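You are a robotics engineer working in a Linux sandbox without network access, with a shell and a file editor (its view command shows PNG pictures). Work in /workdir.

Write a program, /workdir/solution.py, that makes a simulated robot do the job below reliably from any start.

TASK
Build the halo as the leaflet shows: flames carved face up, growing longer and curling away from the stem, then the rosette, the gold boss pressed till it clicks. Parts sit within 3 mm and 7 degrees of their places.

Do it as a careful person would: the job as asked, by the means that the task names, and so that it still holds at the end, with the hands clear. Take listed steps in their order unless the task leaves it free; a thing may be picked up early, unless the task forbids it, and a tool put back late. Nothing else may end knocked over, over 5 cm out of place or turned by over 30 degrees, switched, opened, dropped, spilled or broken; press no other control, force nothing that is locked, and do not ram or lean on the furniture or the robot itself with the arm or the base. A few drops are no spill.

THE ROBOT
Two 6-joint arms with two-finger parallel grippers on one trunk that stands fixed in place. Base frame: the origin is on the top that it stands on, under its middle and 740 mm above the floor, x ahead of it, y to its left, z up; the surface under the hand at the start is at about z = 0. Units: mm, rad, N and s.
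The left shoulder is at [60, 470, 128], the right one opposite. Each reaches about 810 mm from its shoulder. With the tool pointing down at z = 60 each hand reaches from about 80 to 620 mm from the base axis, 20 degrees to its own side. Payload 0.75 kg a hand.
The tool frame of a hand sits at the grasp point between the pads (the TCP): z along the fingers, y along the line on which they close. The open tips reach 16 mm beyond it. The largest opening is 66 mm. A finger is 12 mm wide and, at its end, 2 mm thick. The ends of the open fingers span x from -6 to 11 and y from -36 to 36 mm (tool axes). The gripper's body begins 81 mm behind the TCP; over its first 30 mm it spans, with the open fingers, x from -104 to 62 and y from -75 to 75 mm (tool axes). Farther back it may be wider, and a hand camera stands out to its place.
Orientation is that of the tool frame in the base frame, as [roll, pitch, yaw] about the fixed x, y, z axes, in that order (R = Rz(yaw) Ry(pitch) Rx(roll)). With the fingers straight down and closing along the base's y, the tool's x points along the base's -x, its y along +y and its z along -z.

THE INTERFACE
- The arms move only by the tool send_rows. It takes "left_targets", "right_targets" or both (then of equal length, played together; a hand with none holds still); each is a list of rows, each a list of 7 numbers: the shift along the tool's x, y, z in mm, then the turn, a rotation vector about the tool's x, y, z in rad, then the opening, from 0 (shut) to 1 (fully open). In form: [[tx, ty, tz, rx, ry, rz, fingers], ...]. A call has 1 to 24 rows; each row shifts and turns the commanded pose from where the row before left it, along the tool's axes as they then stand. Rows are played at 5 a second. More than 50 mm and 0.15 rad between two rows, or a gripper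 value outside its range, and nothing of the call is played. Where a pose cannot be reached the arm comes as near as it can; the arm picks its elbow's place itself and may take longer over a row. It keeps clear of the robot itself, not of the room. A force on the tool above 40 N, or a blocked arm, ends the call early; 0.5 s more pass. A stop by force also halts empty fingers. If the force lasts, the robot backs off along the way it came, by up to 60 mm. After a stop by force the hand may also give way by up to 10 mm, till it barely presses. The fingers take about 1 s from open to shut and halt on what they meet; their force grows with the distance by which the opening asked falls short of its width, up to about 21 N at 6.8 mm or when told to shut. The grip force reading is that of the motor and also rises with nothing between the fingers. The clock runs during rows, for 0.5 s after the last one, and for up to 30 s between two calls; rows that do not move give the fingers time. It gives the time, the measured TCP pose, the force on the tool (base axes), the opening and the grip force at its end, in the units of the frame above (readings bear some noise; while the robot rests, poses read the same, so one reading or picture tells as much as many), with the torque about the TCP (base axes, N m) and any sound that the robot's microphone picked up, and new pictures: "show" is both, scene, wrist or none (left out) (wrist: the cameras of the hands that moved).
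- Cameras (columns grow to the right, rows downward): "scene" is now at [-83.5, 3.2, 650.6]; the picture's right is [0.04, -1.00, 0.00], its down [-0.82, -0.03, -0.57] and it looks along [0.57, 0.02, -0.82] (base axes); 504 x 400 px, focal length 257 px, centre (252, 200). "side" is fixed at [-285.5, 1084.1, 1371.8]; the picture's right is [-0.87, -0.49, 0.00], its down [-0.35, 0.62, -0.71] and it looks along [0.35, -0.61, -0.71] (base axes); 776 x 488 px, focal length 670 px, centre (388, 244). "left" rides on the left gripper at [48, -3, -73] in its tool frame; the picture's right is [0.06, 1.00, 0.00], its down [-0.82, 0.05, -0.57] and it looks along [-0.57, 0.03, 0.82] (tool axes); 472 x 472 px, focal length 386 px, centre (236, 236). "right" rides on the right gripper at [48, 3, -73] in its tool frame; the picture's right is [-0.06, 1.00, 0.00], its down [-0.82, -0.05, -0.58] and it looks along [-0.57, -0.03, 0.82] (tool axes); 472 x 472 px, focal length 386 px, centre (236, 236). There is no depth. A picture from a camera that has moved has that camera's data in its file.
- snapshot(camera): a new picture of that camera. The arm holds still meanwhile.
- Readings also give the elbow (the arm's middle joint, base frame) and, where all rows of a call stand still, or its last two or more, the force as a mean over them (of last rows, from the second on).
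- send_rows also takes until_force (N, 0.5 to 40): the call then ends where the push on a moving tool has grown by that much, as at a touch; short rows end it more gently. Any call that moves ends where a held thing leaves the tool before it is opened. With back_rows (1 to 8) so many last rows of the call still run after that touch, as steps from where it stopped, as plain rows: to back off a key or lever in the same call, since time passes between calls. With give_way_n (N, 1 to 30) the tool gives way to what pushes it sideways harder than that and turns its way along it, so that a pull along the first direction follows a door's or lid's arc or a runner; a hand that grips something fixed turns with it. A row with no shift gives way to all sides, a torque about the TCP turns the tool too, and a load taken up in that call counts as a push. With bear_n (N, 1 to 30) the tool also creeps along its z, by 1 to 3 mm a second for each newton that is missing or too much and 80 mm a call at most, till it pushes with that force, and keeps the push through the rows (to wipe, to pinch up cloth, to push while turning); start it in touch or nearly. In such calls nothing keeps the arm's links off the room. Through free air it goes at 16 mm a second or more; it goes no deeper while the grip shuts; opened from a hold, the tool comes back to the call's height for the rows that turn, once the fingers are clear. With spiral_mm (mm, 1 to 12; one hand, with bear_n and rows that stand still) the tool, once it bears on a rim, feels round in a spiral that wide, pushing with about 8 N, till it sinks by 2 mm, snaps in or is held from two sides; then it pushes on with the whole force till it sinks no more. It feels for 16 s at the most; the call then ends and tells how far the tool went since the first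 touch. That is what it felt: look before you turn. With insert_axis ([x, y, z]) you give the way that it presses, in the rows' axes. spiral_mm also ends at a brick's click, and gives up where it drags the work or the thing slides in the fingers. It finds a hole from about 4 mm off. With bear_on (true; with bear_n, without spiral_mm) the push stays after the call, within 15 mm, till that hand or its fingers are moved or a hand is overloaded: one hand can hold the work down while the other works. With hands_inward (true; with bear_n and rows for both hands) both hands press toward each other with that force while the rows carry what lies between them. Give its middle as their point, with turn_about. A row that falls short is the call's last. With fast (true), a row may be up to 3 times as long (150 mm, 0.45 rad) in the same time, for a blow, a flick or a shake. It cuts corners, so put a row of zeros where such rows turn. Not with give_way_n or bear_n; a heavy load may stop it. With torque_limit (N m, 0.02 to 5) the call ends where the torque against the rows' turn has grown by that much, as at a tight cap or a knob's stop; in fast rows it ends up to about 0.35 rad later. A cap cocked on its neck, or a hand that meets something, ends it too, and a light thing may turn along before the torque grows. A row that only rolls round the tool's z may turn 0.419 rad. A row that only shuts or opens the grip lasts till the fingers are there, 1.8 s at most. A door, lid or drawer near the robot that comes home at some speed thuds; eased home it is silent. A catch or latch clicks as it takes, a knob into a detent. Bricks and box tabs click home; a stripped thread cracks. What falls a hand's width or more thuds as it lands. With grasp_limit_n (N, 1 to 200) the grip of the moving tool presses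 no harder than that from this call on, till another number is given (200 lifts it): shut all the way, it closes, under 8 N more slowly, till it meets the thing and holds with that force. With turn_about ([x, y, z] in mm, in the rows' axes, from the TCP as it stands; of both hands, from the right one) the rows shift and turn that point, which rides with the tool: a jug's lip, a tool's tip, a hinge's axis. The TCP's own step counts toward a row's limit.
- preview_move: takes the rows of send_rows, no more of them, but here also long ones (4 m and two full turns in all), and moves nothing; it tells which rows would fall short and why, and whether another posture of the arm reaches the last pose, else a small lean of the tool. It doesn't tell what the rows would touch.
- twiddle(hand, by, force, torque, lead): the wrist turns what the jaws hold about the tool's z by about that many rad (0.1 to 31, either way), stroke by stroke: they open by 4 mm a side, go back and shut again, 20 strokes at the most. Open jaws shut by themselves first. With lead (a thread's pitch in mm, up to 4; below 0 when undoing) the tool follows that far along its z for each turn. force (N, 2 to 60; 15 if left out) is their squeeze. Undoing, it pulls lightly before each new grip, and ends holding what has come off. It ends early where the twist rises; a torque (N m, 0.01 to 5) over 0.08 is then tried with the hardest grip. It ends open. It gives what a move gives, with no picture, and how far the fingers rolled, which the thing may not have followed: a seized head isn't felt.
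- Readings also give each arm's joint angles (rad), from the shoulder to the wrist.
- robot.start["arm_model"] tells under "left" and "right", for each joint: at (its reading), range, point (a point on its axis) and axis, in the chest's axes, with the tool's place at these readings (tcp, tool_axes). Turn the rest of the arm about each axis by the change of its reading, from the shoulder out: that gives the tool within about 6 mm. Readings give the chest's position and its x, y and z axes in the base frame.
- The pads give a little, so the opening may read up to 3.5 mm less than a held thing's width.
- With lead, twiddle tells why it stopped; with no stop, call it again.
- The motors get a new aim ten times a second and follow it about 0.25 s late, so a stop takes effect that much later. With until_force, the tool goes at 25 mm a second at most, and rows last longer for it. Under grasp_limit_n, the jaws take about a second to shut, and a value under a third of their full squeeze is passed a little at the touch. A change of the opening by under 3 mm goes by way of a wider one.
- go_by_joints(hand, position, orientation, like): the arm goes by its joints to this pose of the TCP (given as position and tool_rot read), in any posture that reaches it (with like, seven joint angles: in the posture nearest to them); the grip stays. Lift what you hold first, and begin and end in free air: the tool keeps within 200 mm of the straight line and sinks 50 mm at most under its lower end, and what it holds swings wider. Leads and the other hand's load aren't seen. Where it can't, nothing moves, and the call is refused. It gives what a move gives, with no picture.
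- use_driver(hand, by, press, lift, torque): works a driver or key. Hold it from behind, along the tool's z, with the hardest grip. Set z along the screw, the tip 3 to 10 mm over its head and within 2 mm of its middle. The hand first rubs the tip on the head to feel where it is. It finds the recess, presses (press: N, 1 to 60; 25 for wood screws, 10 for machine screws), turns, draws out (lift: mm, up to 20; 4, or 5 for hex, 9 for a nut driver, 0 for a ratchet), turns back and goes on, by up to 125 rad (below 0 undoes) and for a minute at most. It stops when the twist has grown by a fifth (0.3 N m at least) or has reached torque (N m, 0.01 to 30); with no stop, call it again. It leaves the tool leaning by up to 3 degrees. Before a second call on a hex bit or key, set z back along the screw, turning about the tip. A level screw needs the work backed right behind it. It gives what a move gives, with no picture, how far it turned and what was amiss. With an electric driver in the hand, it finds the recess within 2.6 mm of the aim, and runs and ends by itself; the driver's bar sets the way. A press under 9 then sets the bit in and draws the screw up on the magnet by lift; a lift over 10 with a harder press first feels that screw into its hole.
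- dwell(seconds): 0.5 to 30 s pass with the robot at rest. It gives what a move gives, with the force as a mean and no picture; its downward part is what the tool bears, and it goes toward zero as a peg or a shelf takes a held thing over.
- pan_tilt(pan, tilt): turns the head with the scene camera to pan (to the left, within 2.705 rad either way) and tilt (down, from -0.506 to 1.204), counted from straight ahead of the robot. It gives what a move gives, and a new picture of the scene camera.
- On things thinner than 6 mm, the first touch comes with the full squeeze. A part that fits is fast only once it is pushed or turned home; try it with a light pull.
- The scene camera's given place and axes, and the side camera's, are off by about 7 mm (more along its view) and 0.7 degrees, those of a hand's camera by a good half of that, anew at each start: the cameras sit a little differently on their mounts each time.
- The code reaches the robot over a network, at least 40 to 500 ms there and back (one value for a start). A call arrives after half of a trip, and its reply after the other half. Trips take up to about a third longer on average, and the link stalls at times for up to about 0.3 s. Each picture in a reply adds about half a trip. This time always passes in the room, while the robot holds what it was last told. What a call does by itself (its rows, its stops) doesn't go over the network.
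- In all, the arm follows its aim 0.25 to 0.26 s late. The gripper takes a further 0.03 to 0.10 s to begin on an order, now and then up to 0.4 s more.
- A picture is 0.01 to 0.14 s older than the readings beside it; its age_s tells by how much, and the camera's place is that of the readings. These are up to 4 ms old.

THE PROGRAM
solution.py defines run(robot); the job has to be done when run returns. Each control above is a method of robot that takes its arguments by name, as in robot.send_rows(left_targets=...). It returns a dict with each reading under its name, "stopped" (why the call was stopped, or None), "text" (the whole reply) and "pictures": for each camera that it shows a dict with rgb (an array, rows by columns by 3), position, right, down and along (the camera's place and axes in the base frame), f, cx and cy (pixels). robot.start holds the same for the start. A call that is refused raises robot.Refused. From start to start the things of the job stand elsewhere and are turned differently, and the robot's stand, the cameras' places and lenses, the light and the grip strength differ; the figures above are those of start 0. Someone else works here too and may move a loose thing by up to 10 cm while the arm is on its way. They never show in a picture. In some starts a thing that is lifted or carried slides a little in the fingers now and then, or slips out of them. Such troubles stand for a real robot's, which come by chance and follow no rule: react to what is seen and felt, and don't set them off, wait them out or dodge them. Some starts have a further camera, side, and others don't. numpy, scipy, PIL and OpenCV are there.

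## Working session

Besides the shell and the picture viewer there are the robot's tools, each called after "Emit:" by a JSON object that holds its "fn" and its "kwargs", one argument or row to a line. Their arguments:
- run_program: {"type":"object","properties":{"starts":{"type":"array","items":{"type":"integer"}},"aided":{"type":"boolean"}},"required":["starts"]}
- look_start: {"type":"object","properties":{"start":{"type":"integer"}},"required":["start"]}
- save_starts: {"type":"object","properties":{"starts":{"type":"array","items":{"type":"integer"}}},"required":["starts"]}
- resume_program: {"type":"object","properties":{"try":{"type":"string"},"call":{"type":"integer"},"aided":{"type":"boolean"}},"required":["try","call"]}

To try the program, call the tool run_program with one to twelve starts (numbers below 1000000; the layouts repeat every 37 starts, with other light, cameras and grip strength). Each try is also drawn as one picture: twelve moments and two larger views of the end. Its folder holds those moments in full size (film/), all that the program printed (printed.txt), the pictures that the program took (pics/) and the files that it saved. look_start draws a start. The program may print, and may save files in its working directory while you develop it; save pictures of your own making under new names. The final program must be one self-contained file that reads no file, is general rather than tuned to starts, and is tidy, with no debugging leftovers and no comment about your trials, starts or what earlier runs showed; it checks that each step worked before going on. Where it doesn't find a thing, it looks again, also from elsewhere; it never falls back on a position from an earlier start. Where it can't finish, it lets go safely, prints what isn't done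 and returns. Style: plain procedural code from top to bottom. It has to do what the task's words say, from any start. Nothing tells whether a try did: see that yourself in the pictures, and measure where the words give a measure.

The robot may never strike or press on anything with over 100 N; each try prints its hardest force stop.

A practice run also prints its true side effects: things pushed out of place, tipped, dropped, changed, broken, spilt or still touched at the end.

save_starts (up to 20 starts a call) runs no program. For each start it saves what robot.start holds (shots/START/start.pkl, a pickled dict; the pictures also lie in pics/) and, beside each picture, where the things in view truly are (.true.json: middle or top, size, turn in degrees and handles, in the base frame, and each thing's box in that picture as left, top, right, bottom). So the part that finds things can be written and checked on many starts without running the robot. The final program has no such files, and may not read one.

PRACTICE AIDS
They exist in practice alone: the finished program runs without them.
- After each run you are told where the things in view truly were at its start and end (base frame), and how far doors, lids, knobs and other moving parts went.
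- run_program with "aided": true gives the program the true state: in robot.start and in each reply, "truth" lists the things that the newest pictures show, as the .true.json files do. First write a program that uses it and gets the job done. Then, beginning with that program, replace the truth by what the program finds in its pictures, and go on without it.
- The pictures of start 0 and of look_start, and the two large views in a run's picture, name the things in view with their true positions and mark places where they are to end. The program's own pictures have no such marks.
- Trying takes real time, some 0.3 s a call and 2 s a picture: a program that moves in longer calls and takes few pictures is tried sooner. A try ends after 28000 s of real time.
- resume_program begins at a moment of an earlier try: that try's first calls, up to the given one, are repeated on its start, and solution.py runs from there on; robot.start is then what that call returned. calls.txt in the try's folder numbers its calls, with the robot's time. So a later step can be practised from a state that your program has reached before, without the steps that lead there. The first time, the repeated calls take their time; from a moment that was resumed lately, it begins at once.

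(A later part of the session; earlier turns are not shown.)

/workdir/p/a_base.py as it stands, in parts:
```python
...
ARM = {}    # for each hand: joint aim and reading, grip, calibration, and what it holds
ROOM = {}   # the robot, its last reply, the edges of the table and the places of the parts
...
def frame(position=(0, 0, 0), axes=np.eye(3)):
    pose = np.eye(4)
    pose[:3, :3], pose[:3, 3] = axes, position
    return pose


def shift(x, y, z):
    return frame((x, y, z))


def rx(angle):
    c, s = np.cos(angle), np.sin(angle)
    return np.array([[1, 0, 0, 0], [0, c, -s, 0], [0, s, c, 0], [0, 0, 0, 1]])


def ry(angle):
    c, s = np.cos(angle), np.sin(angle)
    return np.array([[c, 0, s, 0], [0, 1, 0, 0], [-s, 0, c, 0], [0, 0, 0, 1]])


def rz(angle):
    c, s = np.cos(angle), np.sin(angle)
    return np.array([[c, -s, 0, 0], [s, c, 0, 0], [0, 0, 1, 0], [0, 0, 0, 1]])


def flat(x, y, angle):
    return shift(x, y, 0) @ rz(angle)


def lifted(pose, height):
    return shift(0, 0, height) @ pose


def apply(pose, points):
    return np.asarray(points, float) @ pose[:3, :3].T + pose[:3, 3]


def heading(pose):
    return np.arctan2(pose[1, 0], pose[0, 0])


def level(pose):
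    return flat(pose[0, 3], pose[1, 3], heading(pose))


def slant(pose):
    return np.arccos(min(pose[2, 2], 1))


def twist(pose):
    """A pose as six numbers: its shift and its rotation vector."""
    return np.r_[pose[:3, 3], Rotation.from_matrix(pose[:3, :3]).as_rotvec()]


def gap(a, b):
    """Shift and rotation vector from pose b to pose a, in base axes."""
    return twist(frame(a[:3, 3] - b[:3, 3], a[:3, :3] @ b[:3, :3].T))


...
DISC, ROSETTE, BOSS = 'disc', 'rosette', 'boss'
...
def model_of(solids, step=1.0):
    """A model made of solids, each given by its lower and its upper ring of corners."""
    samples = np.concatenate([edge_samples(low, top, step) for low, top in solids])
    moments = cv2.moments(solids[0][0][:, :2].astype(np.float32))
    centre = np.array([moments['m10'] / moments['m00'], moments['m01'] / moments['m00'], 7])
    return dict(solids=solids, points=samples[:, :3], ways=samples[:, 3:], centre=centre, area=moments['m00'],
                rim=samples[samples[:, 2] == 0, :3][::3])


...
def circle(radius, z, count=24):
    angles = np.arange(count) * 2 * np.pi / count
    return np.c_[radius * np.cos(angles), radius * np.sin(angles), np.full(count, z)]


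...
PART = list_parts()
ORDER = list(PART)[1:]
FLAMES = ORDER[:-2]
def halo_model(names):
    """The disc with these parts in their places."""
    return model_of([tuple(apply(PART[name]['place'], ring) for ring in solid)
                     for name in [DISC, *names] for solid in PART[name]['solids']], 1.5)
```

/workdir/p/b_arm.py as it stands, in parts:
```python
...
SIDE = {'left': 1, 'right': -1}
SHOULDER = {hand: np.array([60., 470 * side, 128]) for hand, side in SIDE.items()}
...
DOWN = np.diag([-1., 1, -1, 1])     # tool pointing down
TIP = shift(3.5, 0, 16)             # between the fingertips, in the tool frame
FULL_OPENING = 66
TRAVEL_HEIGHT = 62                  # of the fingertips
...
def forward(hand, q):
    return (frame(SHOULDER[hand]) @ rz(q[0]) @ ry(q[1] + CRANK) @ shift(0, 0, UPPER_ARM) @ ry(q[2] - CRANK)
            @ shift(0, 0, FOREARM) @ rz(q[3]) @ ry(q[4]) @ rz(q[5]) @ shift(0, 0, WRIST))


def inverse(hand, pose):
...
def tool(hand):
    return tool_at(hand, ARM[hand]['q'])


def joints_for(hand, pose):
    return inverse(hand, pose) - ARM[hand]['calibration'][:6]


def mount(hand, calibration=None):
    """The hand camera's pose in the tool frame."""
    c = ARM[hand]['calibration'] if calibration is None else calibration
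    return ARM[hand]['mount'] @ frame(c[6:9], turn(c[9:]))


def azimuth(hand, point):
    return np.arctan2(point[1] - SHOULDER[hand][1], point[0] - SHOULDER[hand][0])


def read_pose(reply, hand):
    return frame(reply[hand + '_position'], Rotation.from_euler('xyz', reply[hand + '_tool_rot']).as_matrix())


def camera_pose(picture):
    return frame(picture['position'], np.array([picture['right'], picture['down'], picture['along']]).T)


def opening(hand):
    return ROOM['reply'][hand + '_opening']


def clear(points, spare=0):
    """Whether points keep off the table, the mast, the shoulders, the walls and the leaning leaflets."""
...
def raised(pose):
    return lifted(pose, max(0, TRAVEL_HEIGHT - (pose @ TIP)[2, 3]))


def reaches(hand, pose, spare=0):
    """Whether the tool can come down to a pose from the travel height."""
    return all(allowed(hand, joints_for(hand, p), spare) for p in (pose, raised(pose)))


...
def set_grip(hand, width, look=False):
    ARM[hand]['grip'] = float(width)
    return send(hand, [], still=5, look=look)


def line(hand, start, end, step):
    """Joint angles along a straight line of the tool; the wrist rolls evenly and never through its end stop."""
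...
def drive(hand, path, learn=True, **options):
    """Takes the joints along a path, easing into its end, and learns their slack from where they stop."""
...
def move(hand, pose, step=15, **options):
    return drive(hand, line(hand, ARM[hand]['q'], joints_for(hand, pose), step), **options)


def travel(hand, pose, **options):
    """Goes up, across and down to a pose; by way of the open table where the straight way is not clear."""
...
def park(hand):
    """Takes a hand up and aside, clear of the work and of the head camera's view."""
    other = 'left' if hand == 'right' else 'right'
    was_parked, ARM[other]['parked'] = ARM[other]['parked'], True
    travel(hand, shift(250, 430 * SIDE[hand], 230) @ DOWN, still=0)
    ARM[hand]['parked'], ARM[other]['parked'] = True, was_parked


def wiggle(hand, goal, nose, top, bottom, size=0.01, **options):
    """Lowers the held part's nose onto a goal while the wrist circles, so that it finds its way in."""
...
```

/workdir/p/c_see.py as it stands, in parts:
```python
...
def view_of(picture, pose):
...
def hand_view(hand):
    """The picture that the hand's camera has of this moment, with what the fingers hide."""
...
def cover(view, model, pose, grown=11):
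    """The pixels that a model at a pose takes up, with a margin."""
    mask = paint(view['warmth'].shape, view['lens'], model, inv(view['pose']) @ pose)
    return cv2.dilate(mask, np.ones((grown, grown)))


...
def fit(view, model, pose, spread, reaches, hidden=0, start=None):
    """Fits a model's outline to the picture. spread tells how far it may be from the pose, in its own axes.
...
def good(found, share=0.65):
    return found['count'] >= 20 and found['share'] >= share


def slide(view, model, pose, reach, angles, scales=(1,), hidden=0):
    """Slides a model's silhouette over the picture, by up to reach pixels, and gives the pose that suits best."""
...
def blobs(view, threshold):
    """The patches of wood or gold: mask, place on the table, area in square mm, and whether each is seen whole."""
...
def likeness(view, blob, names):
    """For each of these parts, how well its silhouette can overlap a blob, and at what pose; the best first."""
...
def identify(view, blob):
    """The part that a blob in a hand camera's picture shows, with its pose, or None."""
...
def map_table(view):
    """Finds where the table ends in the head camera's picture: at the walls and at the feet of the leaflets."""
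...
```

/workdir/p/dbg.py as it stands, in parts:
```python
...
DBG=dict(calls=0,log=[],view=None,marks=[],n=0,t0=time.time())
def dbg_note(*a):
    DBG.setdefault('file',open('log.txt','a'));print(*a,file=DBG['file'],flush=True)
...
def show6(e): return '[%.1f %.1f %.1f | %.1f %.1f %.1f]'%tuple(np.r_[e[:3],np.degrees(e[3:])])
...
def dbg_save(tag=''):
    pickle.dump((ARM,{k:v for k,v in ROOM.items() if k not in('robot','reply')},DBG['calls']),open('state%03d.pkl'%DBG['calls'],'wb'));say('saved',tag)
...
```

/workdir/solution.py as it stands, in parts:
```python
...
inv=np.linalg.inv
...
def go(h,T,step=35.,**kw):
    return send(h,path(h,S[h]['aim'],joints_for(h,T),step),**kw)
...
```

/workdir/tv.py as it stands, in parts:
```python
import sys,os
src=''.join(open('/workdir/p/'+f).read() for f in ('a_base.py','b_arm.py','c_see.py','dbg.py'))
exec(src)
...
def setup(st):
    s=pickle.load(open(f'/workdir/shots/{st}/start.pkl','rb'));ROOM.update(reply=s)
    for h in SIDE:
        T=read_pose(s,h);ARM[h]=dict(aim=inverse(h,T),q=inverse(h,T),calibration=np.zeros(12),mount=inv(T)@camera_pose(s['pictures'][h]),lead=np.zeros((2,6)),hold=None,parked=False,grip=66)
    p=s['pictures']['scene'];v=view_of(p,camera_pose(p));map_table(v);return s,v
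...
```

```bash
cd /workdir/p && cat > d_job.py <<'E'
# ---------------------------------------------------------------- finding the parts

CALIBRATION_SPREAD = np.r_[0.03, 0.02, 0.02, 0.06, 0.03, 0.03, 3, 3, 4, 0.007, 0.007, 0.007]
DISC_VIEWS = ((260, 0, 0.3), (200, 1, -0.15), (200, 2.4, 0.3), (180, -0.7, 0.2), (200, -2.4, 0))


def middle(name):
    return apply(ROOM['at'][name], PART[name]['centre'])


def loose():
    """The parts that are known to lie loose on the table."""
    return [name for name in ROOM['at'] if name != DISC and name not in ROOM['fitted']]


def nearest_hands(point):
    return sorted(SIDE, key=lambda hand: norm((SHOULDER[hand] - point)[:2]))


def look_at(hand, point, distance, yaw=0., tilt=0.3):
    """A picture of a point by the hand's camera, from as near to this viewpoint as the arm gets; or None."""
    sighted = ARM[hand]['mount'][:3, 3] + distance * np.array([-0.47, 0, 0.88])
    for share in (1, 0.75, 0.5, 0):
        for lean in (0, 0.2, -0.2, 0.4, -0.4, 0.6):
            axes = rz(azimuth(hand, point)) @ ry(-lean) @ rz(yaw * share) @ DOWN @ ry(tilt)
            pose = frame(point) @ axes @ frame(-sighted)
            if (pose @ TIP)[2, 3] > TRAVEL_HEIGHT and reaches(hand, pose, 4):
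                if ARM[hand]['hold'] is None:
                    ARM[hand]['grip'] = FULL_OPENING
                travel(hand, pose, look=True, still=3)
                return hand_view(hand)
    return None


def head_view():
    for hand in SIDE:
        if not ARM[hand]['parked']:
            park(hand)
    picture = ROOM['robot'].pan_tilt(pan=0., tilt=1.1)['pictures']['scene']
    dbg_other('head') #dbg
    view = view_of(picture, ROOM['head error'] @ camera_pose(picture))
    map_table(view)
    return view


def calibrate():
    """Finds the joint offsets and camera mounts of both arms that explain all their sightings of the disc."""
    first = {'left': 0, 'right': 12}

    def misfit(x):
        terms = [x[:24] / np.tile(CALIBRATION_SPREAD, 2)]
        for hand, q, seen, weight, spot in ROOM['sightings']:
            c, disc = x[first[hand]:][:12], flat(*x[24 + 3 * spot:][:3])
            error = weight @ twist(inv(forward(hand, q + c[:6]) @ mount(hand, c) @ seen) @ disc)
            terms.append(error / (1 + error @ error / 16) ** 0.25)
        return np.concatenate(terms)

    start = np.concatenate([ARM['left']['calibration'], ARM['right']['calibration'], *ROOM['spots']])
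    scale = np.r_[CALIBRATION_SPREAD, CALIBRATION_SPREAD, [3, 3, 0.03] * len(ROOM['spots'])]
    x = least_squares(misfit, start, x_scale=scale, max_nfev=12).x
    for hand in SIDE:
        ARM[hand]['calibration'] = x[first[hand]:][:12]
    ROOM['spots'] = list(x[24:].reshape(-1, 3))
    ROOM['at'][DISC] = flat(*ROOM['spots'][-1])
    dbg_note('   cal', misfit(x)[24:].std().round(2), x[:24] / np.tile([.01745] * 6 + [1] * 3 + [.01745] * 3, 2), x[-3:] * [1, 1, 57.3]) #dbg


def study_disc(viewpoints):
    """Looks at the bare disc from these viewpoints with both hands, and calibrates the arms on it."""
    disc, sure = ROOM['at'][DISC], 0
    ROOM['spots'].append(np.r_[disc[:2, 3], heading(disc)])
    for hand in nearest_hands(disc[:3, 3]):
        for viewpoint in viewpoints:
            view = look_at(hand, middle(DISC), *viewpoint)
            if view is None:
                continue
            earlier = sum(sighting[0] == hand for sighting in ROOM['sightings'])
            rough = slide(view, PART[DISC], ROOM['at'][DISC], 60 if earlier else 110,
                          np.arange(-0.2, 0.21, 0.05), (0.93, 1, 1.07))
            found = fit(view, PART[DISC], rough, (30, 30, 30, 0.1, 0.1, 0.1), (14, 10, 6, 4, 3, 2, 2))
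            error = twist(inv(ROOM['at'][DISC]) @ found['pose'])
            dbg_note('   disc', found['count'], round(found['share'], 2), show6(error)) #dbg
            if not good(found) or found['count'] < 120 or (sure > 1 and earlier > 2 and norm(error[:2]) > 20):
                continue
            covariance = 4 * inv(found['information']) + np.diag(np.repeat([0.25, 0.0015], 3) ** 2)
            weight = np.linalg.cholesky(inv(covariance)).T
            ROOM['sightings'].append((hand, view['q'], found['seen'], weight, len(ROOM['spots']) - 1))
            calibrate()
            sure += 1
    return sure >= len(viewpoints)


def find_disc():
    """Finds the bare disc with the head camera, then measures it with the hands' cameras."""
    for _ in range(3):
        view = head_view()
        matches = [match for threshold in (0.17, 0.13, 0.22) for blob in blobs(view, threshold)
                   for match in likeness(view, blob, [DISC])]
        overlap, _, rough = max(matches, key=lambda match: match[0], default=(0, DISC, None))
        if overlap > 0.65:
            ROOM['at'][DISC] = rough
            if study_disc(DISC_VIEWS):
                ROOM['head error'] = frame(ROOM['at'][DISC][:3, 3] - rough[:3, 3]) @ ROOM['head error']
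                return True
    return False


def explained(place):
    """Whether a patch seen at this place is a known part."""
    return any(norm((middle(name) - place)[:2]) < (45 if name == DISC else 17) for name in ROOM['at'])


def inspect(place):
    """Looks down on a place and notes every loose part that is in full view."""
    for hand in nearest_hands(place):
        view = look_at(hand, place, 260)
        if view is None:
            continue
        told = []
        for threshold in (0.17, 0.26):
            for blob in blobs(view, threshold):
                if blob['whole'] and not explained(blob['place']) and norm((blob['place'] - place)[:2]) < 220:
                    name, pose = identify(view, blob) or (None, None)
                    if name and name not in told + ROOM['fitted'] and not (name == DISC and ROOM['fitted']):
                        ROOM['at'][name] = level(pose)
                        told.append(name)
                        dbg_note('   found', name, show6(twist(pose))) #dbg
        return


def survey(wanted):
    """Brings the places of the parts up to date. Sweeps the table if one of those wanted is still missing."""
    view = head_view()
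    patches = [blob for blob in blobs(view, 0.17) if blob['area'] < 5000 or not ROOM['fitted']]
    for blob in sorted(patches, key=lambda blob: blob['place'][1]):
        place, missing = blob['place'], any(name not in ROOM['at'] for name in wanted)
        known_stray = any(norm(place - stray) < 15 for stray, _ in ROOM['strays'])
        if not explained(place) and (missing or not known_stray) and blob['area'] < 5000:
            inspect(place)
    ROOM['strays'] = [(blob['place'], np.sqrt(blob['area'] / 3)) for blob in patches if not explained(blob['place'])]
    for y in (-400, -240, -80, 80, 240, 400):
        for x in (150, 320, 490):
            if any(name not in ROOM['at'] for name in wanted):
                inspect(np.array([x, y, 7.]))
    return all(name in ROOM['at'] for name in wanted)


def others_in(view, name):
    """The pixels taken up by all known parts but this one."""
    mask = np.zeros_like(view['hidden'])
    for other, pose in ROOM['at'].items():
        if other != name and norm((middle(other) - view['pose'][:3, 3])[:2]) < 280:
            mask |= cover(view, PART[other], pose, 13)
    return mask


def sight(hand, name):
    """Measures a loose part from close by, near where it is thought to lie. Gives its pose, or None."""
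    view, part, pose = hand_view(hand), PART[name], ROOM['at'][name]
    rough = slide(view, part, pose, 60, np.arange(-0.15, 0.16, 0.05))
    found = fit(view, part, pose, (15, 15, 1.5, 0.01, 0.01, 0.2), (10, 8, 5, 3, 2, 2), start=rough)
    dbg_note('   sight', name, found['count'], round(found['share'], 2), show6(twist(inv(pose) @ found['pose']))) #dbg
    return found['pose'] if good(found) else None


# ---------------------------------------------------------------- planning

LEANS = [(0, 0)] + [(pitch * i, roll * j) for pitch, roll in ((0.2, 0), (0, 0.14), (0.4, 0), (0.2, 0.14), (0.4, 0.14),
                                                              (0.6, 0), (0.6, 0.14))
                    for i in ((1, -1) if pitch else (1,)) for j in ((1, -1) if roll else (1,))]


def footprint(name, pose):
    return apply(pose, PART[name]['footprint'])[:, :2]


def distance(points, name):
    return cdist(points, footprint(name, ROOM['at'][name])).min()


def open_width(name):
    return min(PART[name]['width'] + 17, FULL_OPENING)


def grasps(name, lean=(0, 0)):
    """The tool's poses in the part's frame for taking it. A flame's first one has the camera over its tenon."""
    part, (pitch, roll) = PART[name], lean
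    count = 2 if name in FLAMES else 8 if name == ROSETTE else 12
    rise = 5 * abs(pitch) + open_width(name) / 2 * abs(roll)
    return [lifted(frame(part['grip']), rise) @ rz((2 * k + (name == ROSETTE)) * np.pi / count) @ DOWN
            @ ry(pitch) @ rx(roll) @ inv(TIP) for k in range(count)]


def can_take(hand, name, pose, grasp, spare=2):
    """Whether the hand gets to a part that lies at this pose, with room for its open fingers."""
    if not reaches(hand, pose @ grasp, spare):
        return False
    half = open_width(name) / 2
    fingers = apply(pose @ grasp, [(x, side * (half + y), z) for side in (1, -1)
                                   for x, y, z in ((-2, 2, 16), (9, 2, 16), (-6, 8, 2), (11, 8, 2))])[:, :2]
    return name == DISC or all(distance(fingers, other) > 3 + spare for other in ROOM['at'] if other != name)


def strain(hand, pose):
    """A measure of how awkward a pose of the tool is for the arm."""
    q = joints_for(hand, pose)
    return max(0, 1.3 - q[2]) + 0.1 * abs(q[5])


def place_of(name, disc, turns=0):
    return disc @ PART[name]['place'] @ rz(2 * np.pi * turns / PART[name]['turns'])


def plan_fitting(name, pose, disc):
    """The hand and the upright grasp that take a part from this pose straight to its place, or None."""
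    plans = []
    for hand in SIDE:
        for grasp in grasps(name)[:1 if name in FLAMES else None]:
            if can_take(hand, name, pose, grasp):
                goal = place_of(name, disc) @ grasp
                if name not in FLAMES or reaches(hand, goal):
                    cost = strain(hand, pose @ grasp) + (2 * strain(hand, goal) if name in FLAMES else 0)
                    plans.append((cost, hand, grasp))
    return min(plans, key=lambda plan: plan[0])[1:] if plans else None


def plan_move(name, spots):
    """The hand, the plainest grasp and the first of these spots for moving a part, or None."""
    pose = ROOM['at'][name]
    for lean in LEANS:
        takes = [(hand, grasp) for hand in SIDE for grasp in grasps(name, lean) if can_take(hand, name, pose, grasp)]
        takes.sort(key=lambda take: strain(take[0], pose @ take[1]))
        for spot in spots if takes else ():
            for hand, grasp in takes:
                if can_take(hand, name, spot, grasp, 4):
                    return hand, grasp, spot
    return None


def in_the_way(name, disc):
    """The loose parts that lie where this part, or the disc, has to go."""
    points = footprint(name, place_of(name, disc))
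    return [other for other in loose() if other != name and distance(points, other) < 20]


def workable(disc, spare):
    """Whether both hands can reach every slot of a disc at this pose."""
    return all(reaches(hand, place_of(name, disc) @ grasps(name)[0], spare) for name in FLAMES for hand in SIDE)


def choose_site():
    """The workable pose for the disc at which the fewest parts have to be moved out of the way."""
    sites = [flat(x, y, angle) for x in range(205, 246, 10) for y in (-8, 0, 8)
             for angle in np.arange(0, 2 * np.pi, np.pi / 30)]
    for spare in (4, 2, 0):
        costs = []
        for site in sites:
            if workable(site, spare):
                moved = {other for name in [DISC] + FLAMES for other in in_the_way(name, site)
                         if name == DISC or ORDER.index(other) > ORDER.index(name)}
                costs.append((len(moved) + site[0, 3] / 100, site))
        if costs:
            return min(costs, key=lambda cost: cost[0])[1]
    return None


def free_spots(name, near):
    """Free poses on the table, clear of the halo's site, from which a part can go straight to its place."""
    part, site = PART[name], ROOM['site']
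    size = norm(part['footprint'] - part['centre'], axis=1).max()
    places = [np.array([x, y]) for x in range(130, 480, 20) for y in range(-390, 391, 20)]
    places = [p for p in places if norm(p - site[:2, 3]) > 165 + size and clear(circle(size + 20, 0) + [*p, 0])
              and all(distance([p], other) > size + 22 for other in ROOM['at'] if other != name)
              and all(norm(p - stray[:2]) > size + radius + 35 for stray, radius in ROOM['strays'])]
    spots = []
    for p in sorted(places, key=lambda p: norm(p - near[:2]) + abs(norm(abs(p) - [60, 470]) - 360)):
        hand = nearest_hands(np.r_[p, 0])[0]
        for angle in (0, 0.7, -0.7, 1.4, -1.4, 2.1, -2.1):
            spot = flat(*p, azimuth(hand, p) + angle) @ shift(*-part['centre'][:2], 0)
            if can_take(hand, name, spot, grasps(name)[0], 6):
                spots.append(spot)
        if len(spots) > 120:
            break
    return spots


# ---------------------------------------------------------------- handling

def holds(hand, name):
    return ARM[hand]['hold'] is not None and -6 < opening(hand) - PART[name]['width'] < 7


def check_hold(hand, name):
    """Measures how the part sits in the fingers. It must have table behind most of its outline."""
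    if not holds(hand, name):
        return False
    view, part = hand_view(hand), PART[name]
    expected, hidden = tool(hand) @ ARM[hand]['hold'], others_in(view, name)
    spread = (3, 3, 2, 0.05, 0.07, 0.08) if name in FLAMES else (3, 2, 1, 0.03, 0.06, 0.06)
    found = fit(view, part, expected, spread, (16, 12, 8, 5, 3, 2, 2), hidden)
    if not good(found, 0.8):
        rough = slide(view, part, expected, 50, np.arange(-0.2, 0.21, 0.05), hidden=hidden)
        again = fit(view, part, rough, 2 * np.array(spread), (20, 16, 12, 8, 5, 3, 2, 2), hidden)
        found = max(found, again, key=lambda result: result['count'])
    dbg_note('   hold', found['count'], round(found['share'], 2), show6(twist(inv(expected) @ found['pose'])), 'vs grasp', show6(twist(ARM[hand]['grasp'] @ inv(tool(hand)) @ found['pose']))) #dbg
    if good(found, 0.55):
        ARM[hand]['hold'] = inv(tool(hand)) @ found['pose']
    return good(found, 0.55)


def let_go(hand, name, room=8, look=False):
    """Opens the fingers by so much more than the part's width and lifts them straight off it."""
    arm = ARM[hand]
    set_grip(hand, min(max(opening(hand) + 2, PART[name]['width']) + room, FULL_OPENING))
    arm['hold'] = None
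    above = joints_for(hand, lifted(tool(hand), 18))
    path = line(hand, arm['q'], above, 4) + line(hand, above, joints_for(hand, lifted(tool(hand), 45)), 14)
    drive(hand, path, learn=False, look=look)


def pick(hand, name, grasp):
    """Takes a part and lifts it. Tells whether it is in the fingers and was measured there."""
    arm = ARM[hand]
    say('pick', name, hand, show6(twist(grasp @ DOWN))) #dbg
    arm['grip'] = open_width(name)
    travel(hand, lifted(ROOM['at'][name] @ grasp, 30), look=True, still=3)
    for _ in range(3):
        pose = sight(hand, name)
        if pose is None:
            del ROOM['at'][name]
            return False
        ROOM['at'][name] = level(pose)
        pose = lifted(level(pose), pose[2, 3])
        if not can_take(hand, name, pose, grasp, -1):
            return False
        error = gap(tool(hand), pose @ grasp)
        if norm(error[:2]) < 6 and norm(error[3:]) < 0.1:
            break
        move(hand, lifted(pose @ grasp, 30), look=True, still=3)
    arrived = move(hand, pose @ grasp, 6)
    if not arrived or norm(gap(tool(hand) @ TIP, pose @ grasp @ TIP)[:3]) > 5:
        move(hand, lifted(tool(hand), 45))
        del ROOM['at'][name]
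        return False
    set_grip(hand, 0)
    arm.update(hold=inv(tool(hand)) @ pose, grasp=grasp)
    ROOM['left'] = ROOM['at'].pop(name)
    if holds(hand, name):
        move(hand, lifted(pose @ grasp, 35), 10, look=True)
        if check_hold(hand, name):
            return True
        if holds(hand, name):
            move(hand, lifted(pose @ grasp, 1), 6, learn=False)
    let_go(hand, name)
    return False


def put(hand, name, spot):
    """Lays the held part down at a spot. Tells whether it got there."""
    arm = ARM[hand]
    say('put', name, hand, show6(twist(spot))) #dbg
    travel(hand, raised(spot @ arm['grasp']), look=True)
    check_hold(hand, name)
    if not holds(hand, name):
        arm['hold'] = None
        return False
    held = spot @ arm['grasp'] @ arm['hold']
    lowest = apply(held, PART[name]['footprint'])[:, 2].min()
    pose = lifted(spot @ inv(level(held)) @ spot @ arm['grasp'], -max(lowest, -8))
    if not reaches(hand, pose):
        pose, spot = lifted(spot @ arm['grasp'], -max(lowest, -8)), level(held)
    move(hand, pose, 8, learn=False)
    let_go(hand, name)
    ROOM['at'][name] = spot
    return True


def lay_aside(hand, name):
    """Lays the held part down on the nearest free spot."""
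    spots = [spot for spot in free_spots(name, tool(hand)[:3, 3]) if can_take(hand, name, spot, ARM[hand]['grasp'])]
    return put(hand, name, (spots + [ROOM['left']])[0])


def set_aside(name):
    """Moves a part to a free spot from which it can be fitted later."""
    plan = plan_move(name, free_spots(name, middle(name)))
    if plan is None:
        return nudge(name)
    hand, grasp, spot = plan
    return pick(hand, name, grasp) and put(hand, name, spot)


def nudge(name):
    say('NUDGE needed', name) #dbg
    return False


# ---------------------------------------------------------------- building

def see_halo(hand, name, wide=False):
    """Measures the disc past the part in the hand, and updates the places of all that is fitted to it."""
    view, disc = hand_view(hand), ROOM['at'][DISC]
    hidden = cover(view, PART[name], tool(hand) @ ARM[hand]['hold'], 13)
    if name in FLAMES:
        model, hidden = PART[DISC], hidden | others_in(view, DISC)
    else:
        model = halo_model(FLAMES)
    rough = slide(view, model, disc, 30, (-0.06, -0.03, 0, 0.03, 0.06), hidden=hidden) if wide else None
    found = max((fit(view, model, disc, (4, 4, 0.4, 0.003, 0.003, 0.05), (12, 8, 6, 4, 3, 2, 2), hidden, start)
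                 for start in ([None, rough] if wide else [None])), key=lambda result: result['count'])
    dbg_note('   halo', found['count'], round(found['share'], 2), show6(twist(inv(disc) @ found['pose']))) #dbg
    if good(found, 0.55):
        move_halo(level(found['pose']))
    return good(found, 0.55)


def move_halo(disc):
    ROOM['at'].update({name: place_of(name, disc) for name in [DISC] + ROOM['fitted']})


def nose_height(hand, name):
    return apply(tool(hand) @ ARM[hand]['hold'], PART[name]['nose'])[2]


def insert(hand, name):
    """Lowers the held part into its slot, or over the peg, until it is home. Tells whether it is."""
    arm, part, flame = ARM[hand], PART[name], name in FLAMES
    entry, home = part['entry'], part['place'][2, 3]
    turns = min(range(part['turns']), key=lambda k: strain(hand, place_of(name, ROOM['at'][DISC], k) @ arm['grasp']))

    def goal():
        return level(place_of(name, ROOM['at'][DISC], turns))

    def tool_for(height):
        return lifted(goal(), height) @ inv(arm['hold'])

    for _ in range(3):
        say('insert', name, hand) #dbg
        travel(hand, lifted(goal(), 60 if flame else 68) @ arm['grasp'], look=True, still=3)
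        if not (check_hold(hand, name) if flame else holds(hand, name)) or not see_halo(hand, name, wide=True):
            return False
        if slant(arm['grasp'] @ arm['hold']) > 0.09 or not reaches(hand, tool_for(home), -3):
            return False
        move(hand, tool_for(entry + 22), 10, still=1)
        move(hand, tool_for(entry + 5), 3, look=True)
        dbg_save(name + ' hover') #dbg
        if not holds(hand, name):
            return False
        if see_halo(hand, name):
            dbg_note('   off', show6(twist(inv(goal()) @ tool(hand) @ arm['hold']))) #dbg
            wiggle(hand, goal(), part['nose'], entry + 2, entry - 6, look=flame)
            if flame and check_hold(hand, name):
                see_halo(hand, name)
            dbg_note('   off', show6(twist(inv(goal()) @ tool(hand) @ arm['hold']))) #dbg
            if holds(hand, name) and nose_height(hand, name) < entry - 3.5:
                wiggle(hand, goal(), part['nose'], nose_height(hand, name), home - 1, 0.006)
                dbg_note('   off', show6(twist(inv(goal()) @ tool(hand) @ arm['hold']))) #dbg
                if holds(hand, name) and (nose_height(hand, name) < home + 2.5 or name == BOSS):
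                    return True
        move(hand, lifted(tool(hand), entry + 12 - nose_height(hand, name)), 4, still=0, learn=False)
    return False


def seated(hand, name):
    """Looks whether a flame lies flat in its slot."""
    view, place = hand_view(hand), place_of(name, ROOM['at'][DISC])
    found = fit(view, PART[name], place, (2, 2, 3, 0.06, 0.06, 0.06), (12, 8, 5, 3, 2, 2), others_in(view, name))
    error = twist(inv(place) @ found['pose'])
    say('seated', name, found['count'], round(found['share'], 2), show6(error)) #dbg
    return good(found, 0.55) and norm(error[:3]) < 3.5 and norm(error[3:]) < 0.1


def add(name):
    """Fits one part to the halo, clearing its way and trying again where a step fails."""
    for _ in range(10):
        if not survey([name]):
            return False
        blockers = in_the_way(name, ROOM['at'][DISC])
        plan = plan_fitting(name, ROOM['at'][name], ROOM['at'][DISC])
        if blockers or plan is None:
            set_aside((blockers + [name])[0])
            continue
        hand, grasp = plan
        if not pick(hand, name, grasp):
            continue
        if insert(hand, name):
            if name == BOSS:
                dbg_save('boss on') #dbg
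                return False
            let_go(hand, name, 3.5, look=name in FLAMES)
            if name in FLAMES:
                seated(hand, name)
            ROOM['fitted'].append(name)
            move_halo(ROOM['at'][DISC])
            return True
        if holds(hand, name):
            lay_aside(hand, name)
        ARM[hand]['hold'] = None
    return False


def set_out_disc():
    """Brings the disc to where both hands reach all its slots, moving aside what lies there."""
    ROOM['site'] = choose_site()
    say('site', show6(twist(ROOM['site']))) #dbg
    for _ in range(16):
        if ROOM['site'] is None or not (DISC in ROOM['at'] or find_disc()) or not survey(PART):
            return False
        disc, site = ROOM['at'][DISC], ROOM['site']
        if norm(gap(disc, site)[:3]) < 15 and workable(disc, 1):
            ROOM['site'] = disc
            return True
        blockers = in_the_way(DISC, site)
        if blockers:
            set_aside(blockers[0])
            continue
        turned = [site @ rz(side * k * np.pi / 6) for k in range(1, 7) for side in (1, -1)]
        plan = plan_move(DISC, [site]) or plan_move(DISC, [spot for spot in turned if not in_the_way(DISC, spot)])
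        if plan is None:
            return False
        hand, grasp, spot = plan
        if pick(hand, DISC, grasp) and put(hand, DISC, spot) and not study_disc(DISC_VIEWS[1:]):
            del ROOM['at'][DISC]
    return False


def begin(robot):
    ROOM.update(robot=robot, reply=robot.start, at={}, fitted=[], strays=[], sightings=[], spots=[])
    ROOM['head error'] = np.eye(4)
    for hand in SIDE:
        pose = read_pose(robot.start, hand)
        q = inverse(hand, pose)
        ARM[hand] = dict(aim=q, q=q, grip=FULL_OPENING, hold=None, parked=False, lead=np.zeros((2, 6)),
                         calibration=np.zeros(12), mount=inv(pose) @ camera_pose(robot.start['pictures'][hand]))
    picture = robot.start['pictures']['scene']
    map_table(view_of(picture, camera_pose(picture)))


def build():
    if not (find_disc() and survey(PART) and set_out_disc()):
        return
    dbg_save('disc set') #dbg
    for name in ORDER:
        if not add(name):
            return
        dbg_save(name + ' done') #dbg


def run(robot):
    begin(robot)
    build()
    for hand in SIDE:
        park(hand)
    print('Fitted:', ROOM['fitted'])
E
python3 - <<'E'
s=open('a_base.py').read()
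s=s.replace("""    return dict(solids=solids, points=samples[:, :3], ways=samples[:, 3:], centre=centre, area=moments['m00'],
                rim=samples[samples[:, 2] == 0, :3][::3])""","""    rim = samples[samples[:, 2] == 0, :3]
    footprint = np.concatenate([rim[::4]] + [rim[::12] * k + centre * [1, 1, 0] * (1 - k) for k in (0.3, 0.65)])
    return dict(solids=solids, points=samples[:, :3], ways=samples[:, 3:], centre=centre, area=moments['m00'],
                footprint=footprint)""")
open('a_base.py','w').write(s)
E
cat >> dbg.py <<'E'
def dbg_other(t):
    DBG['calls']+=1;dbg_note(DBG['calls'],t)
E
cd /workdir; cat > build.py <<'E'
import sys,re
fs=['a_base.py','b_arm.py','c_see.py','d_job.py']
s=''.join(open('/workdir/p/'+f).read() for f in fs)
if 'final' in sys.argv:
    s=''.join(l for l in s.splitlines(True) if '#dbg' not in l)
else:
    s+='\n'+open('/workdir/p/dbg.py').read()
    for a in sys.argv[1:]: s+='\n'+open(a).read()
compile(s,'solution.py','exec')
open('/workdir/solution.py','w').write(s)
E
sed -i "s/'c_see.py','dbg.py'/'c_see.py','d_job.py','dbg.py'/" tv.py
cat > tp.py <<'E'
from tv import *
import time
def say(*a): pass
s,v=setup(24)
for spare in (4,2):
  for x in range(195,256,10):
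    print(spare,x,[[int(a) for a in range(0,360,3) if workable(flat(x,y,np.radians(a)),spare)] for y in (0,8)])
E
python3 tp.py
```

```text
4 195 [[15, 18, 21, 51, 54, 57, 87, 90, 93, 123, 126, 129, 159, 162, 165, 195, 198, 201, 231, 234, 237, 267, 270, 273, 303, 306, 309, 339, 342, 345], [15, 18, 21, 54, 57, 90, 93, 126, 129, 162, 165, 195, 198, 201, 231, 234, 237, 267, 270, 273, 276, 303, 306, 309, 339, 342, 345]]
4 205 [[15, 18, 21, 51, 54, 57, 84, 87, 90, 93, 123, 126, 129, 159, 162, 165, 195, 198, 201, 231, 234, 237, 267, 270, 273, 276, 303, 306, 309, 339, 342, 345], [237, 267, 270]]
4 215 [[15, 18, 21, 51, 54, 57, 87, 90, 93, 123, 126, 129, 159, 162, 165, 195, 198, 201, 231, 234, 237, 267, 270, 273, 303, 306, 309, 339, 342, 345], []]
4 225 [[18, 54, 123, 237, 306, 342], []]
4 235 [[], []]
4 245 [[], []]
4 255 [[], []]
2 195 [[15, 18, 21, 51, 54, 57, 87, 90, 93, 123, 126, 129, 159, 162, 165, 195, 198, 201, 231, 234, 237, 267, 270, 273, 303, 306, 309, 339, 342, 345], [15, 18, 21, 51, 54, 57, 87, 90, 93, 123, 126, 129, 159, 162, 165, 195, 198, 201, 231, 234, 237, 267, 270, 273, 276, 303, 306, 309, 339, 342, 345]]
2 205 [[12, 15, 18, 21, 24, 48, 51, 54, 57, 60, 84, 87, 90, 93, 96, 123, 126, 129, 159, 162, 165, 195, 198, 201, 231, 234, 237, 264, 267, 270, 273, 276, 300, 303, 306, 309, 312, 336, 339, 342, 345, 348], [18, 21, 54, 57, 90, 93, 126, 129, 162, 165, 198, 201, 234, 237, 240, 267, 270, 273, 306, 309, 342, 345]]
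2 215 [[12, 15, 18, 21, 24, 48, 51, 54, 57, 60, 84, 87, 90, 93, 96, 120, 123, 126, 129, 132, 156, 159, 162, 165, 168, 192, 195, 198, 201, 204, 228, 231, 234, 237, 240, 264, 267, 270, 273, 276, 300, 303, 306, 309, 312, 336, 339, 342, 345, 348], [240, 264]]
2 225 [[15, 18, 21, 51, 54, 57, 60, 87, 90, 93, 123, 126, 129, 159, 162, 165, 195, 198, 201, 231, 234, 237, 267, 270, 273, 300, 303, 306, 309, 339, 342, 345], []]
2 235 [[], []]
2 245 [[], []]
2 255 [[], []]
```

```bash
cd /workdir; python3 - <<'E'
s=open('p/d_job.py').read()
s=s.replace("""    sites = [flat(x, y, angle) for x in range(205, 246, 10) for y in (-8, 0, 8)
             for angle in np.arange(0, 2 * np.pi, np.pi / 30)]
    for spare in (4, 2, 0):""","""    sites = [flat(x, 0, angle) for x in (200, 210, 220) for angle in np.arange(0, 2 * np.pi, np.pi / 60)]
    for spare in (6, 4, 2):""")
s=s.replace("""    return all(reaches(hand, place_of(name, disc) @ grasps(name)[0], spare) for name in FLAMES for hand in SIDE)""","""    return (all(reaches(hand, place_of(name, disc) @ grasps(name)[0], spare) for name in FLAMES for hand in SIDE)
            and all(clear(apply(place_of(name, disc), PART[name]['footprint']), 8) for name in [DISC] + FLAMES))""")
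open('p/d_job.py','w').write(s)
E
cat > tp.py <<'E'
import tv
from tv import *
import time
G=vars(tv)
ev=[]
def fpick(hand,name,grasp):
    t=np.degrees(slant(grasp@DOWN));ev.append(name[:9]+':'+hand[0]+(' lean%d'%t if t>1 else ''));ROOM['left']=ROOM['at'].pop(name);return True
def fput(hand,name,spot): ev[-1]+='>%d,%d'%tuple(spot[:2,3]);ROOM['at'][name]=spot;return True
def finsert(hand,name): ev.pop();return True
def fnudge(name): ev.append('NUDGE '+name);raise StopIteration
G.update(say=lambda *a:0,pick=fpick,put=fput,insert=finsert,let_go=lambda *a,**k:0,seated=lambda *a:True,survey=lambda w:True,study_disc=lambda v:True,dbg_save=lambda *a:0)
if 'nudge' not in sys.argv: G['nudge']=fnudge
for st in [int(a) for a in sys.argv[1:] if a.isdigit()] or range(37):
    t0=time.time();s,v=setup(st);P=places(st);ev.clear()
    ROOM.update(at={n:T for n,T in P.items() if n in PART},fitted=[],strays=[(T[:3,3],90 if 'roof' in n else 20) for n,T in P.items() if n in('lantern roof','bud finial')])
    try:
        ok=set_out_disc()
        for n in ORDER[:-1]: ok=ok and (n not in P or add(n))
        if ok and BOSS in P: add(BOSS)
    except StopIteration: ok=False
    print(st,ok,'%.0fs'%(time.time()-t0),round(np.degrees(heading(ROOM['site']))),ev,flush=True)
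E
python3 tp.py
```

```text
0 True 10s 18 ['left tiny:l>267,197', 'rosette:r>290,-190', 'disc:r>200,0', 'crown fla:r>195,-254']
1 False 9s -162 ['crown fla:r>348,-302', 'left medi:l>282,204', 'disc:r>200,0', 'NUDGE right medium flame']
2 True 8s 18 ['crown fla:r>254,-229', 'boss:l>270,170', 'disc:r>200,0', 'right lon:r lean11>293,-230']
3 True 15s 54 ['right med:l>141,223', 'right tin:r>286,-197', 'disc:r>210,0']
4 True 13s 87 ['rosette:r>150,-190', 'boss:l>130,170', 'disc:l>200,0']
5 True 14s 162 ['right tin:r>247,-197', 'disc:r>200,0', 'left medi:l>433,289']
6 False 9s 18 ['right med:l>277,199', 'rosette:r>250,-190', 'disc:r>200,0', 'NUDGE right long flame']
7 True 12s -129 ['crown fla:l>123,234', 'disc:l>210,0', 'left shor:r>401,-358']
8 False 10s 126 ['boss:l>270,190', 'disc:r>200,0', 'crown fla:r lean13>458,-331', 'NUDGE left tiny flame']
9 True 8s 18 ['disc:r>200,0', 'crown fla:r lean11>178,-251', 'left long:l>114,303']
10 True 7s 54 ['disc:l>220,0', 'crown fla:r>213,-254']
11 False 11s 18 ['right lon:r>184,-249', 'disc:r lean11>200,0', 'crown fla:r lean8>385,-395', 'boss:l>270,170', 'left long:l>350,194', 'NUDGE left medium flame']
12 True 9s 18 ['left long:l>336,265', 'right lon:r>127,-270', 'disc:r>200,0']
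13 False 10s 18 ['disc:l>200,0', 'left medi:l>374,232', 'right sho:l>297,208', 'NUDGE left tiny flame']
14 False 9s 18 ['disc:l>200,0', 'crown fla:r>205,-374', 'right lon:r>403,-369', 'right med:r lean11>423,-39', 'NUDGE right short flame']
15 True 7s 126 ['disc:r>200,0', 'right lon:r>235,-249']
16 True 6s -162 ['disc:r>200,0']
17 True 9s 18 ['disc:l>200,0', 'crown fla:r>399,-332', 'right lon:r>160,-247', 'right sho:l>257,189', 'rosette:l lean11>290,190']
18 True 10s 126 ['disc:r>200,0']
19 True 8s 18 ['disc:l>200,0', 'right lon:l lean11>393,82', 'rosette:r>250,-190']
20 True 12s 87 ['right med:l lean8>257,219', 'disc:r>200,0', 'left long:l>115,224', 'left medi:l>353,310']
21 True 9s 18 ['boss:l>270,170', 'disc:l>200,0', 'crown fla:r>140,-232', 'left tiny:r lean8>307,-217']
22 True 8s 18 ['left long:l>237,326', 'boss:r>270,-170', 'disc:r>200,0']
23 True 8s 126 ['crown fla:r>123,-234', 'left long:l>316,285', 'right lon:r>337,-226', 'disc:r>200,0']
24 True 8s 18 ['disc:r>200,0', 'crown fla:r>288,-254']
25 True 5s 54 ['disc:l>200,0', 'right med:l lean22>277,199']
26 True 5s 87 ['right med:l>276,219', 'disc:r>200,0', 'right lon:r lean11>279,-227']
27 True 6s -162 ['right tin:l>125,196', 'disc:r>200,0', 'left tiny:l>124,275']
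28 True 5s 18 ['disc:r>200,0', 'right lon:r>442,-369', 'right med:l lean11>233,210', 'boss:l lean11>390,90']
29 False 5s 18 ['disc:r>200,0', 'NUDGE left medium flame']
30 True 5s 18 ['left medi:l>282,224', 'disc:r>200,0', 'left tiny:r lean11>402,28', 'right tin:r>331,-217']
31 True 5s 162 ['disc:r>200,0', 'crown fla:r>394,-409', 'left shor:r>343,-300']
32 True 5s 54 ['disc:l>200,0', 'left medi:r lean11>286,-205']
33 True 7s -90 ['disc:r>210,0', 'right sho:l>118,194', 'left tiny:l>263,193']
34 True 6s 126 ['disc:r>200,0', 'crown fla:r lean11>273,-228']
35 True 10s 54 ['left medi:l>282,204', 'disc:r>200,0', 'crown fla:r>257,-411', 'left long:r lean22>372,-180', 'right med:l lean34>414,166', 'right tin:r>292,-197']
36 True 6s 18 ['disc:l>200,0', 'crown fla:r>140,-232', 'right lon:l lean8>413,42', 'left tiny:l>362,271', 'right tin:r>408,-357', 'boss:l lean11>410,330']
```

```bash
cd /workdir; sed -i 's/norm(p - near\[:2\]) + abs(norm/norm(p - near[:2]) + 2 * abs(norm/' p/d_job.py; python3 build.py
```

```text
(no output)
```

Emit:
{"fn": "run_program", "kwargs": {
  "starts": [24],
  "aided": true
}}

```text
start 24: the program ran to its end; ended at 904 s after 215 calls; force stops 0; side effects: none; picture: runs/014_start24/film.png
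truly, at the start (base frame, mm): halo disc middle [230.0, -18.0, 19.0], turned -52.0 degrees; crown flame middle [264.0, -248.0, 8.0], turned -145.0 degrees; left long flame middle [179.0, 311.0, 8.0], turned -88.0 degrees; right long flame middle [434.0, -301.0, 8.0], turned -78.0 degrees; left medium flame middle [370.0, 272.0, 8.0], turned -138.0 degrees; right medium flame middle [183.0, 173.0, 8.0], turned -24.0 degrees; left short flame middle [338.0, -360.0, 8.0], turned 126.0 degrees; right short flame middle [278.0, 296.0, 8.0], turned -149.0 degrees; left tiny flame middle [401.0, 91.0, 8.0], turned 60.0 degrees; right tiny flame middle [453.0, -149.0, 8.0], turned 11.0 degrees; lotus rosette middle [432.0, -51.0, 7.0], turned 134.0 degrees; gold boss middle [302.0, 144.0, 9.0], turned -9.0 degrees; lantern roof middle [365.0, 545.0, 32.0], turned -90.0 degrees; bud finial middle [240.0, 450.0, 21.0], turned -90.0 degrees; battery candle middle [240.0, 650.0, 31.0], turned -90.0 degrees; lantern leaflet middle [618.0, 790.0, 133.0], turned -90.0 degrees
truly, at the end (base frame, mm): halo disc middle [251.0, -294.0, 19.0], turned -9.0 degrees; crown flame middle [271.0, -171.0, 8.0], turned 81.0 degrees; left long flame middle [218.0, -185.0, 8.0], turned 117.0 degrees; right long flame middle [318.0, -200.0, 10.0], turned 45.0 degrees; left medium flame middle [370.0, 272.0, 8.0], turned -138.0 degrees; right medium flame middle [183.0, 173.0, 8.0], turned -24.0 degrees; left short flame middle [338.0, -360.0, 8.0], turned 126.0 degrees; right short flame middle [278.0, 296.0, 8.0], turned -149.0 degrees; left tiny flame middle [401.0, 91.0, 8.0], turned 60.0 degrees; right tiny flame middle [453.0, -149.0, 8.0], turned 11.0 degrees; lotus rosette middle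 [432.0, -51.0, 7.0], turned 134.0 degrees; gold boss middle [302.0, 144.0, 9.0], turned -9.0 degrees; bud finial middle [240.0, 450.0, 21.0], turned -90.0 degrees; lantern roof middle [365.0, 545.0, 32.0], turned -90.0 degrees; battery candle middle [240.0, 650.0, 31.0], turned -90.0 degrees; lantern base middle [335.0, 790.0, 20.0], turned -90.0 degrees
Fitted: ['crown flame', 'left long flame']
```

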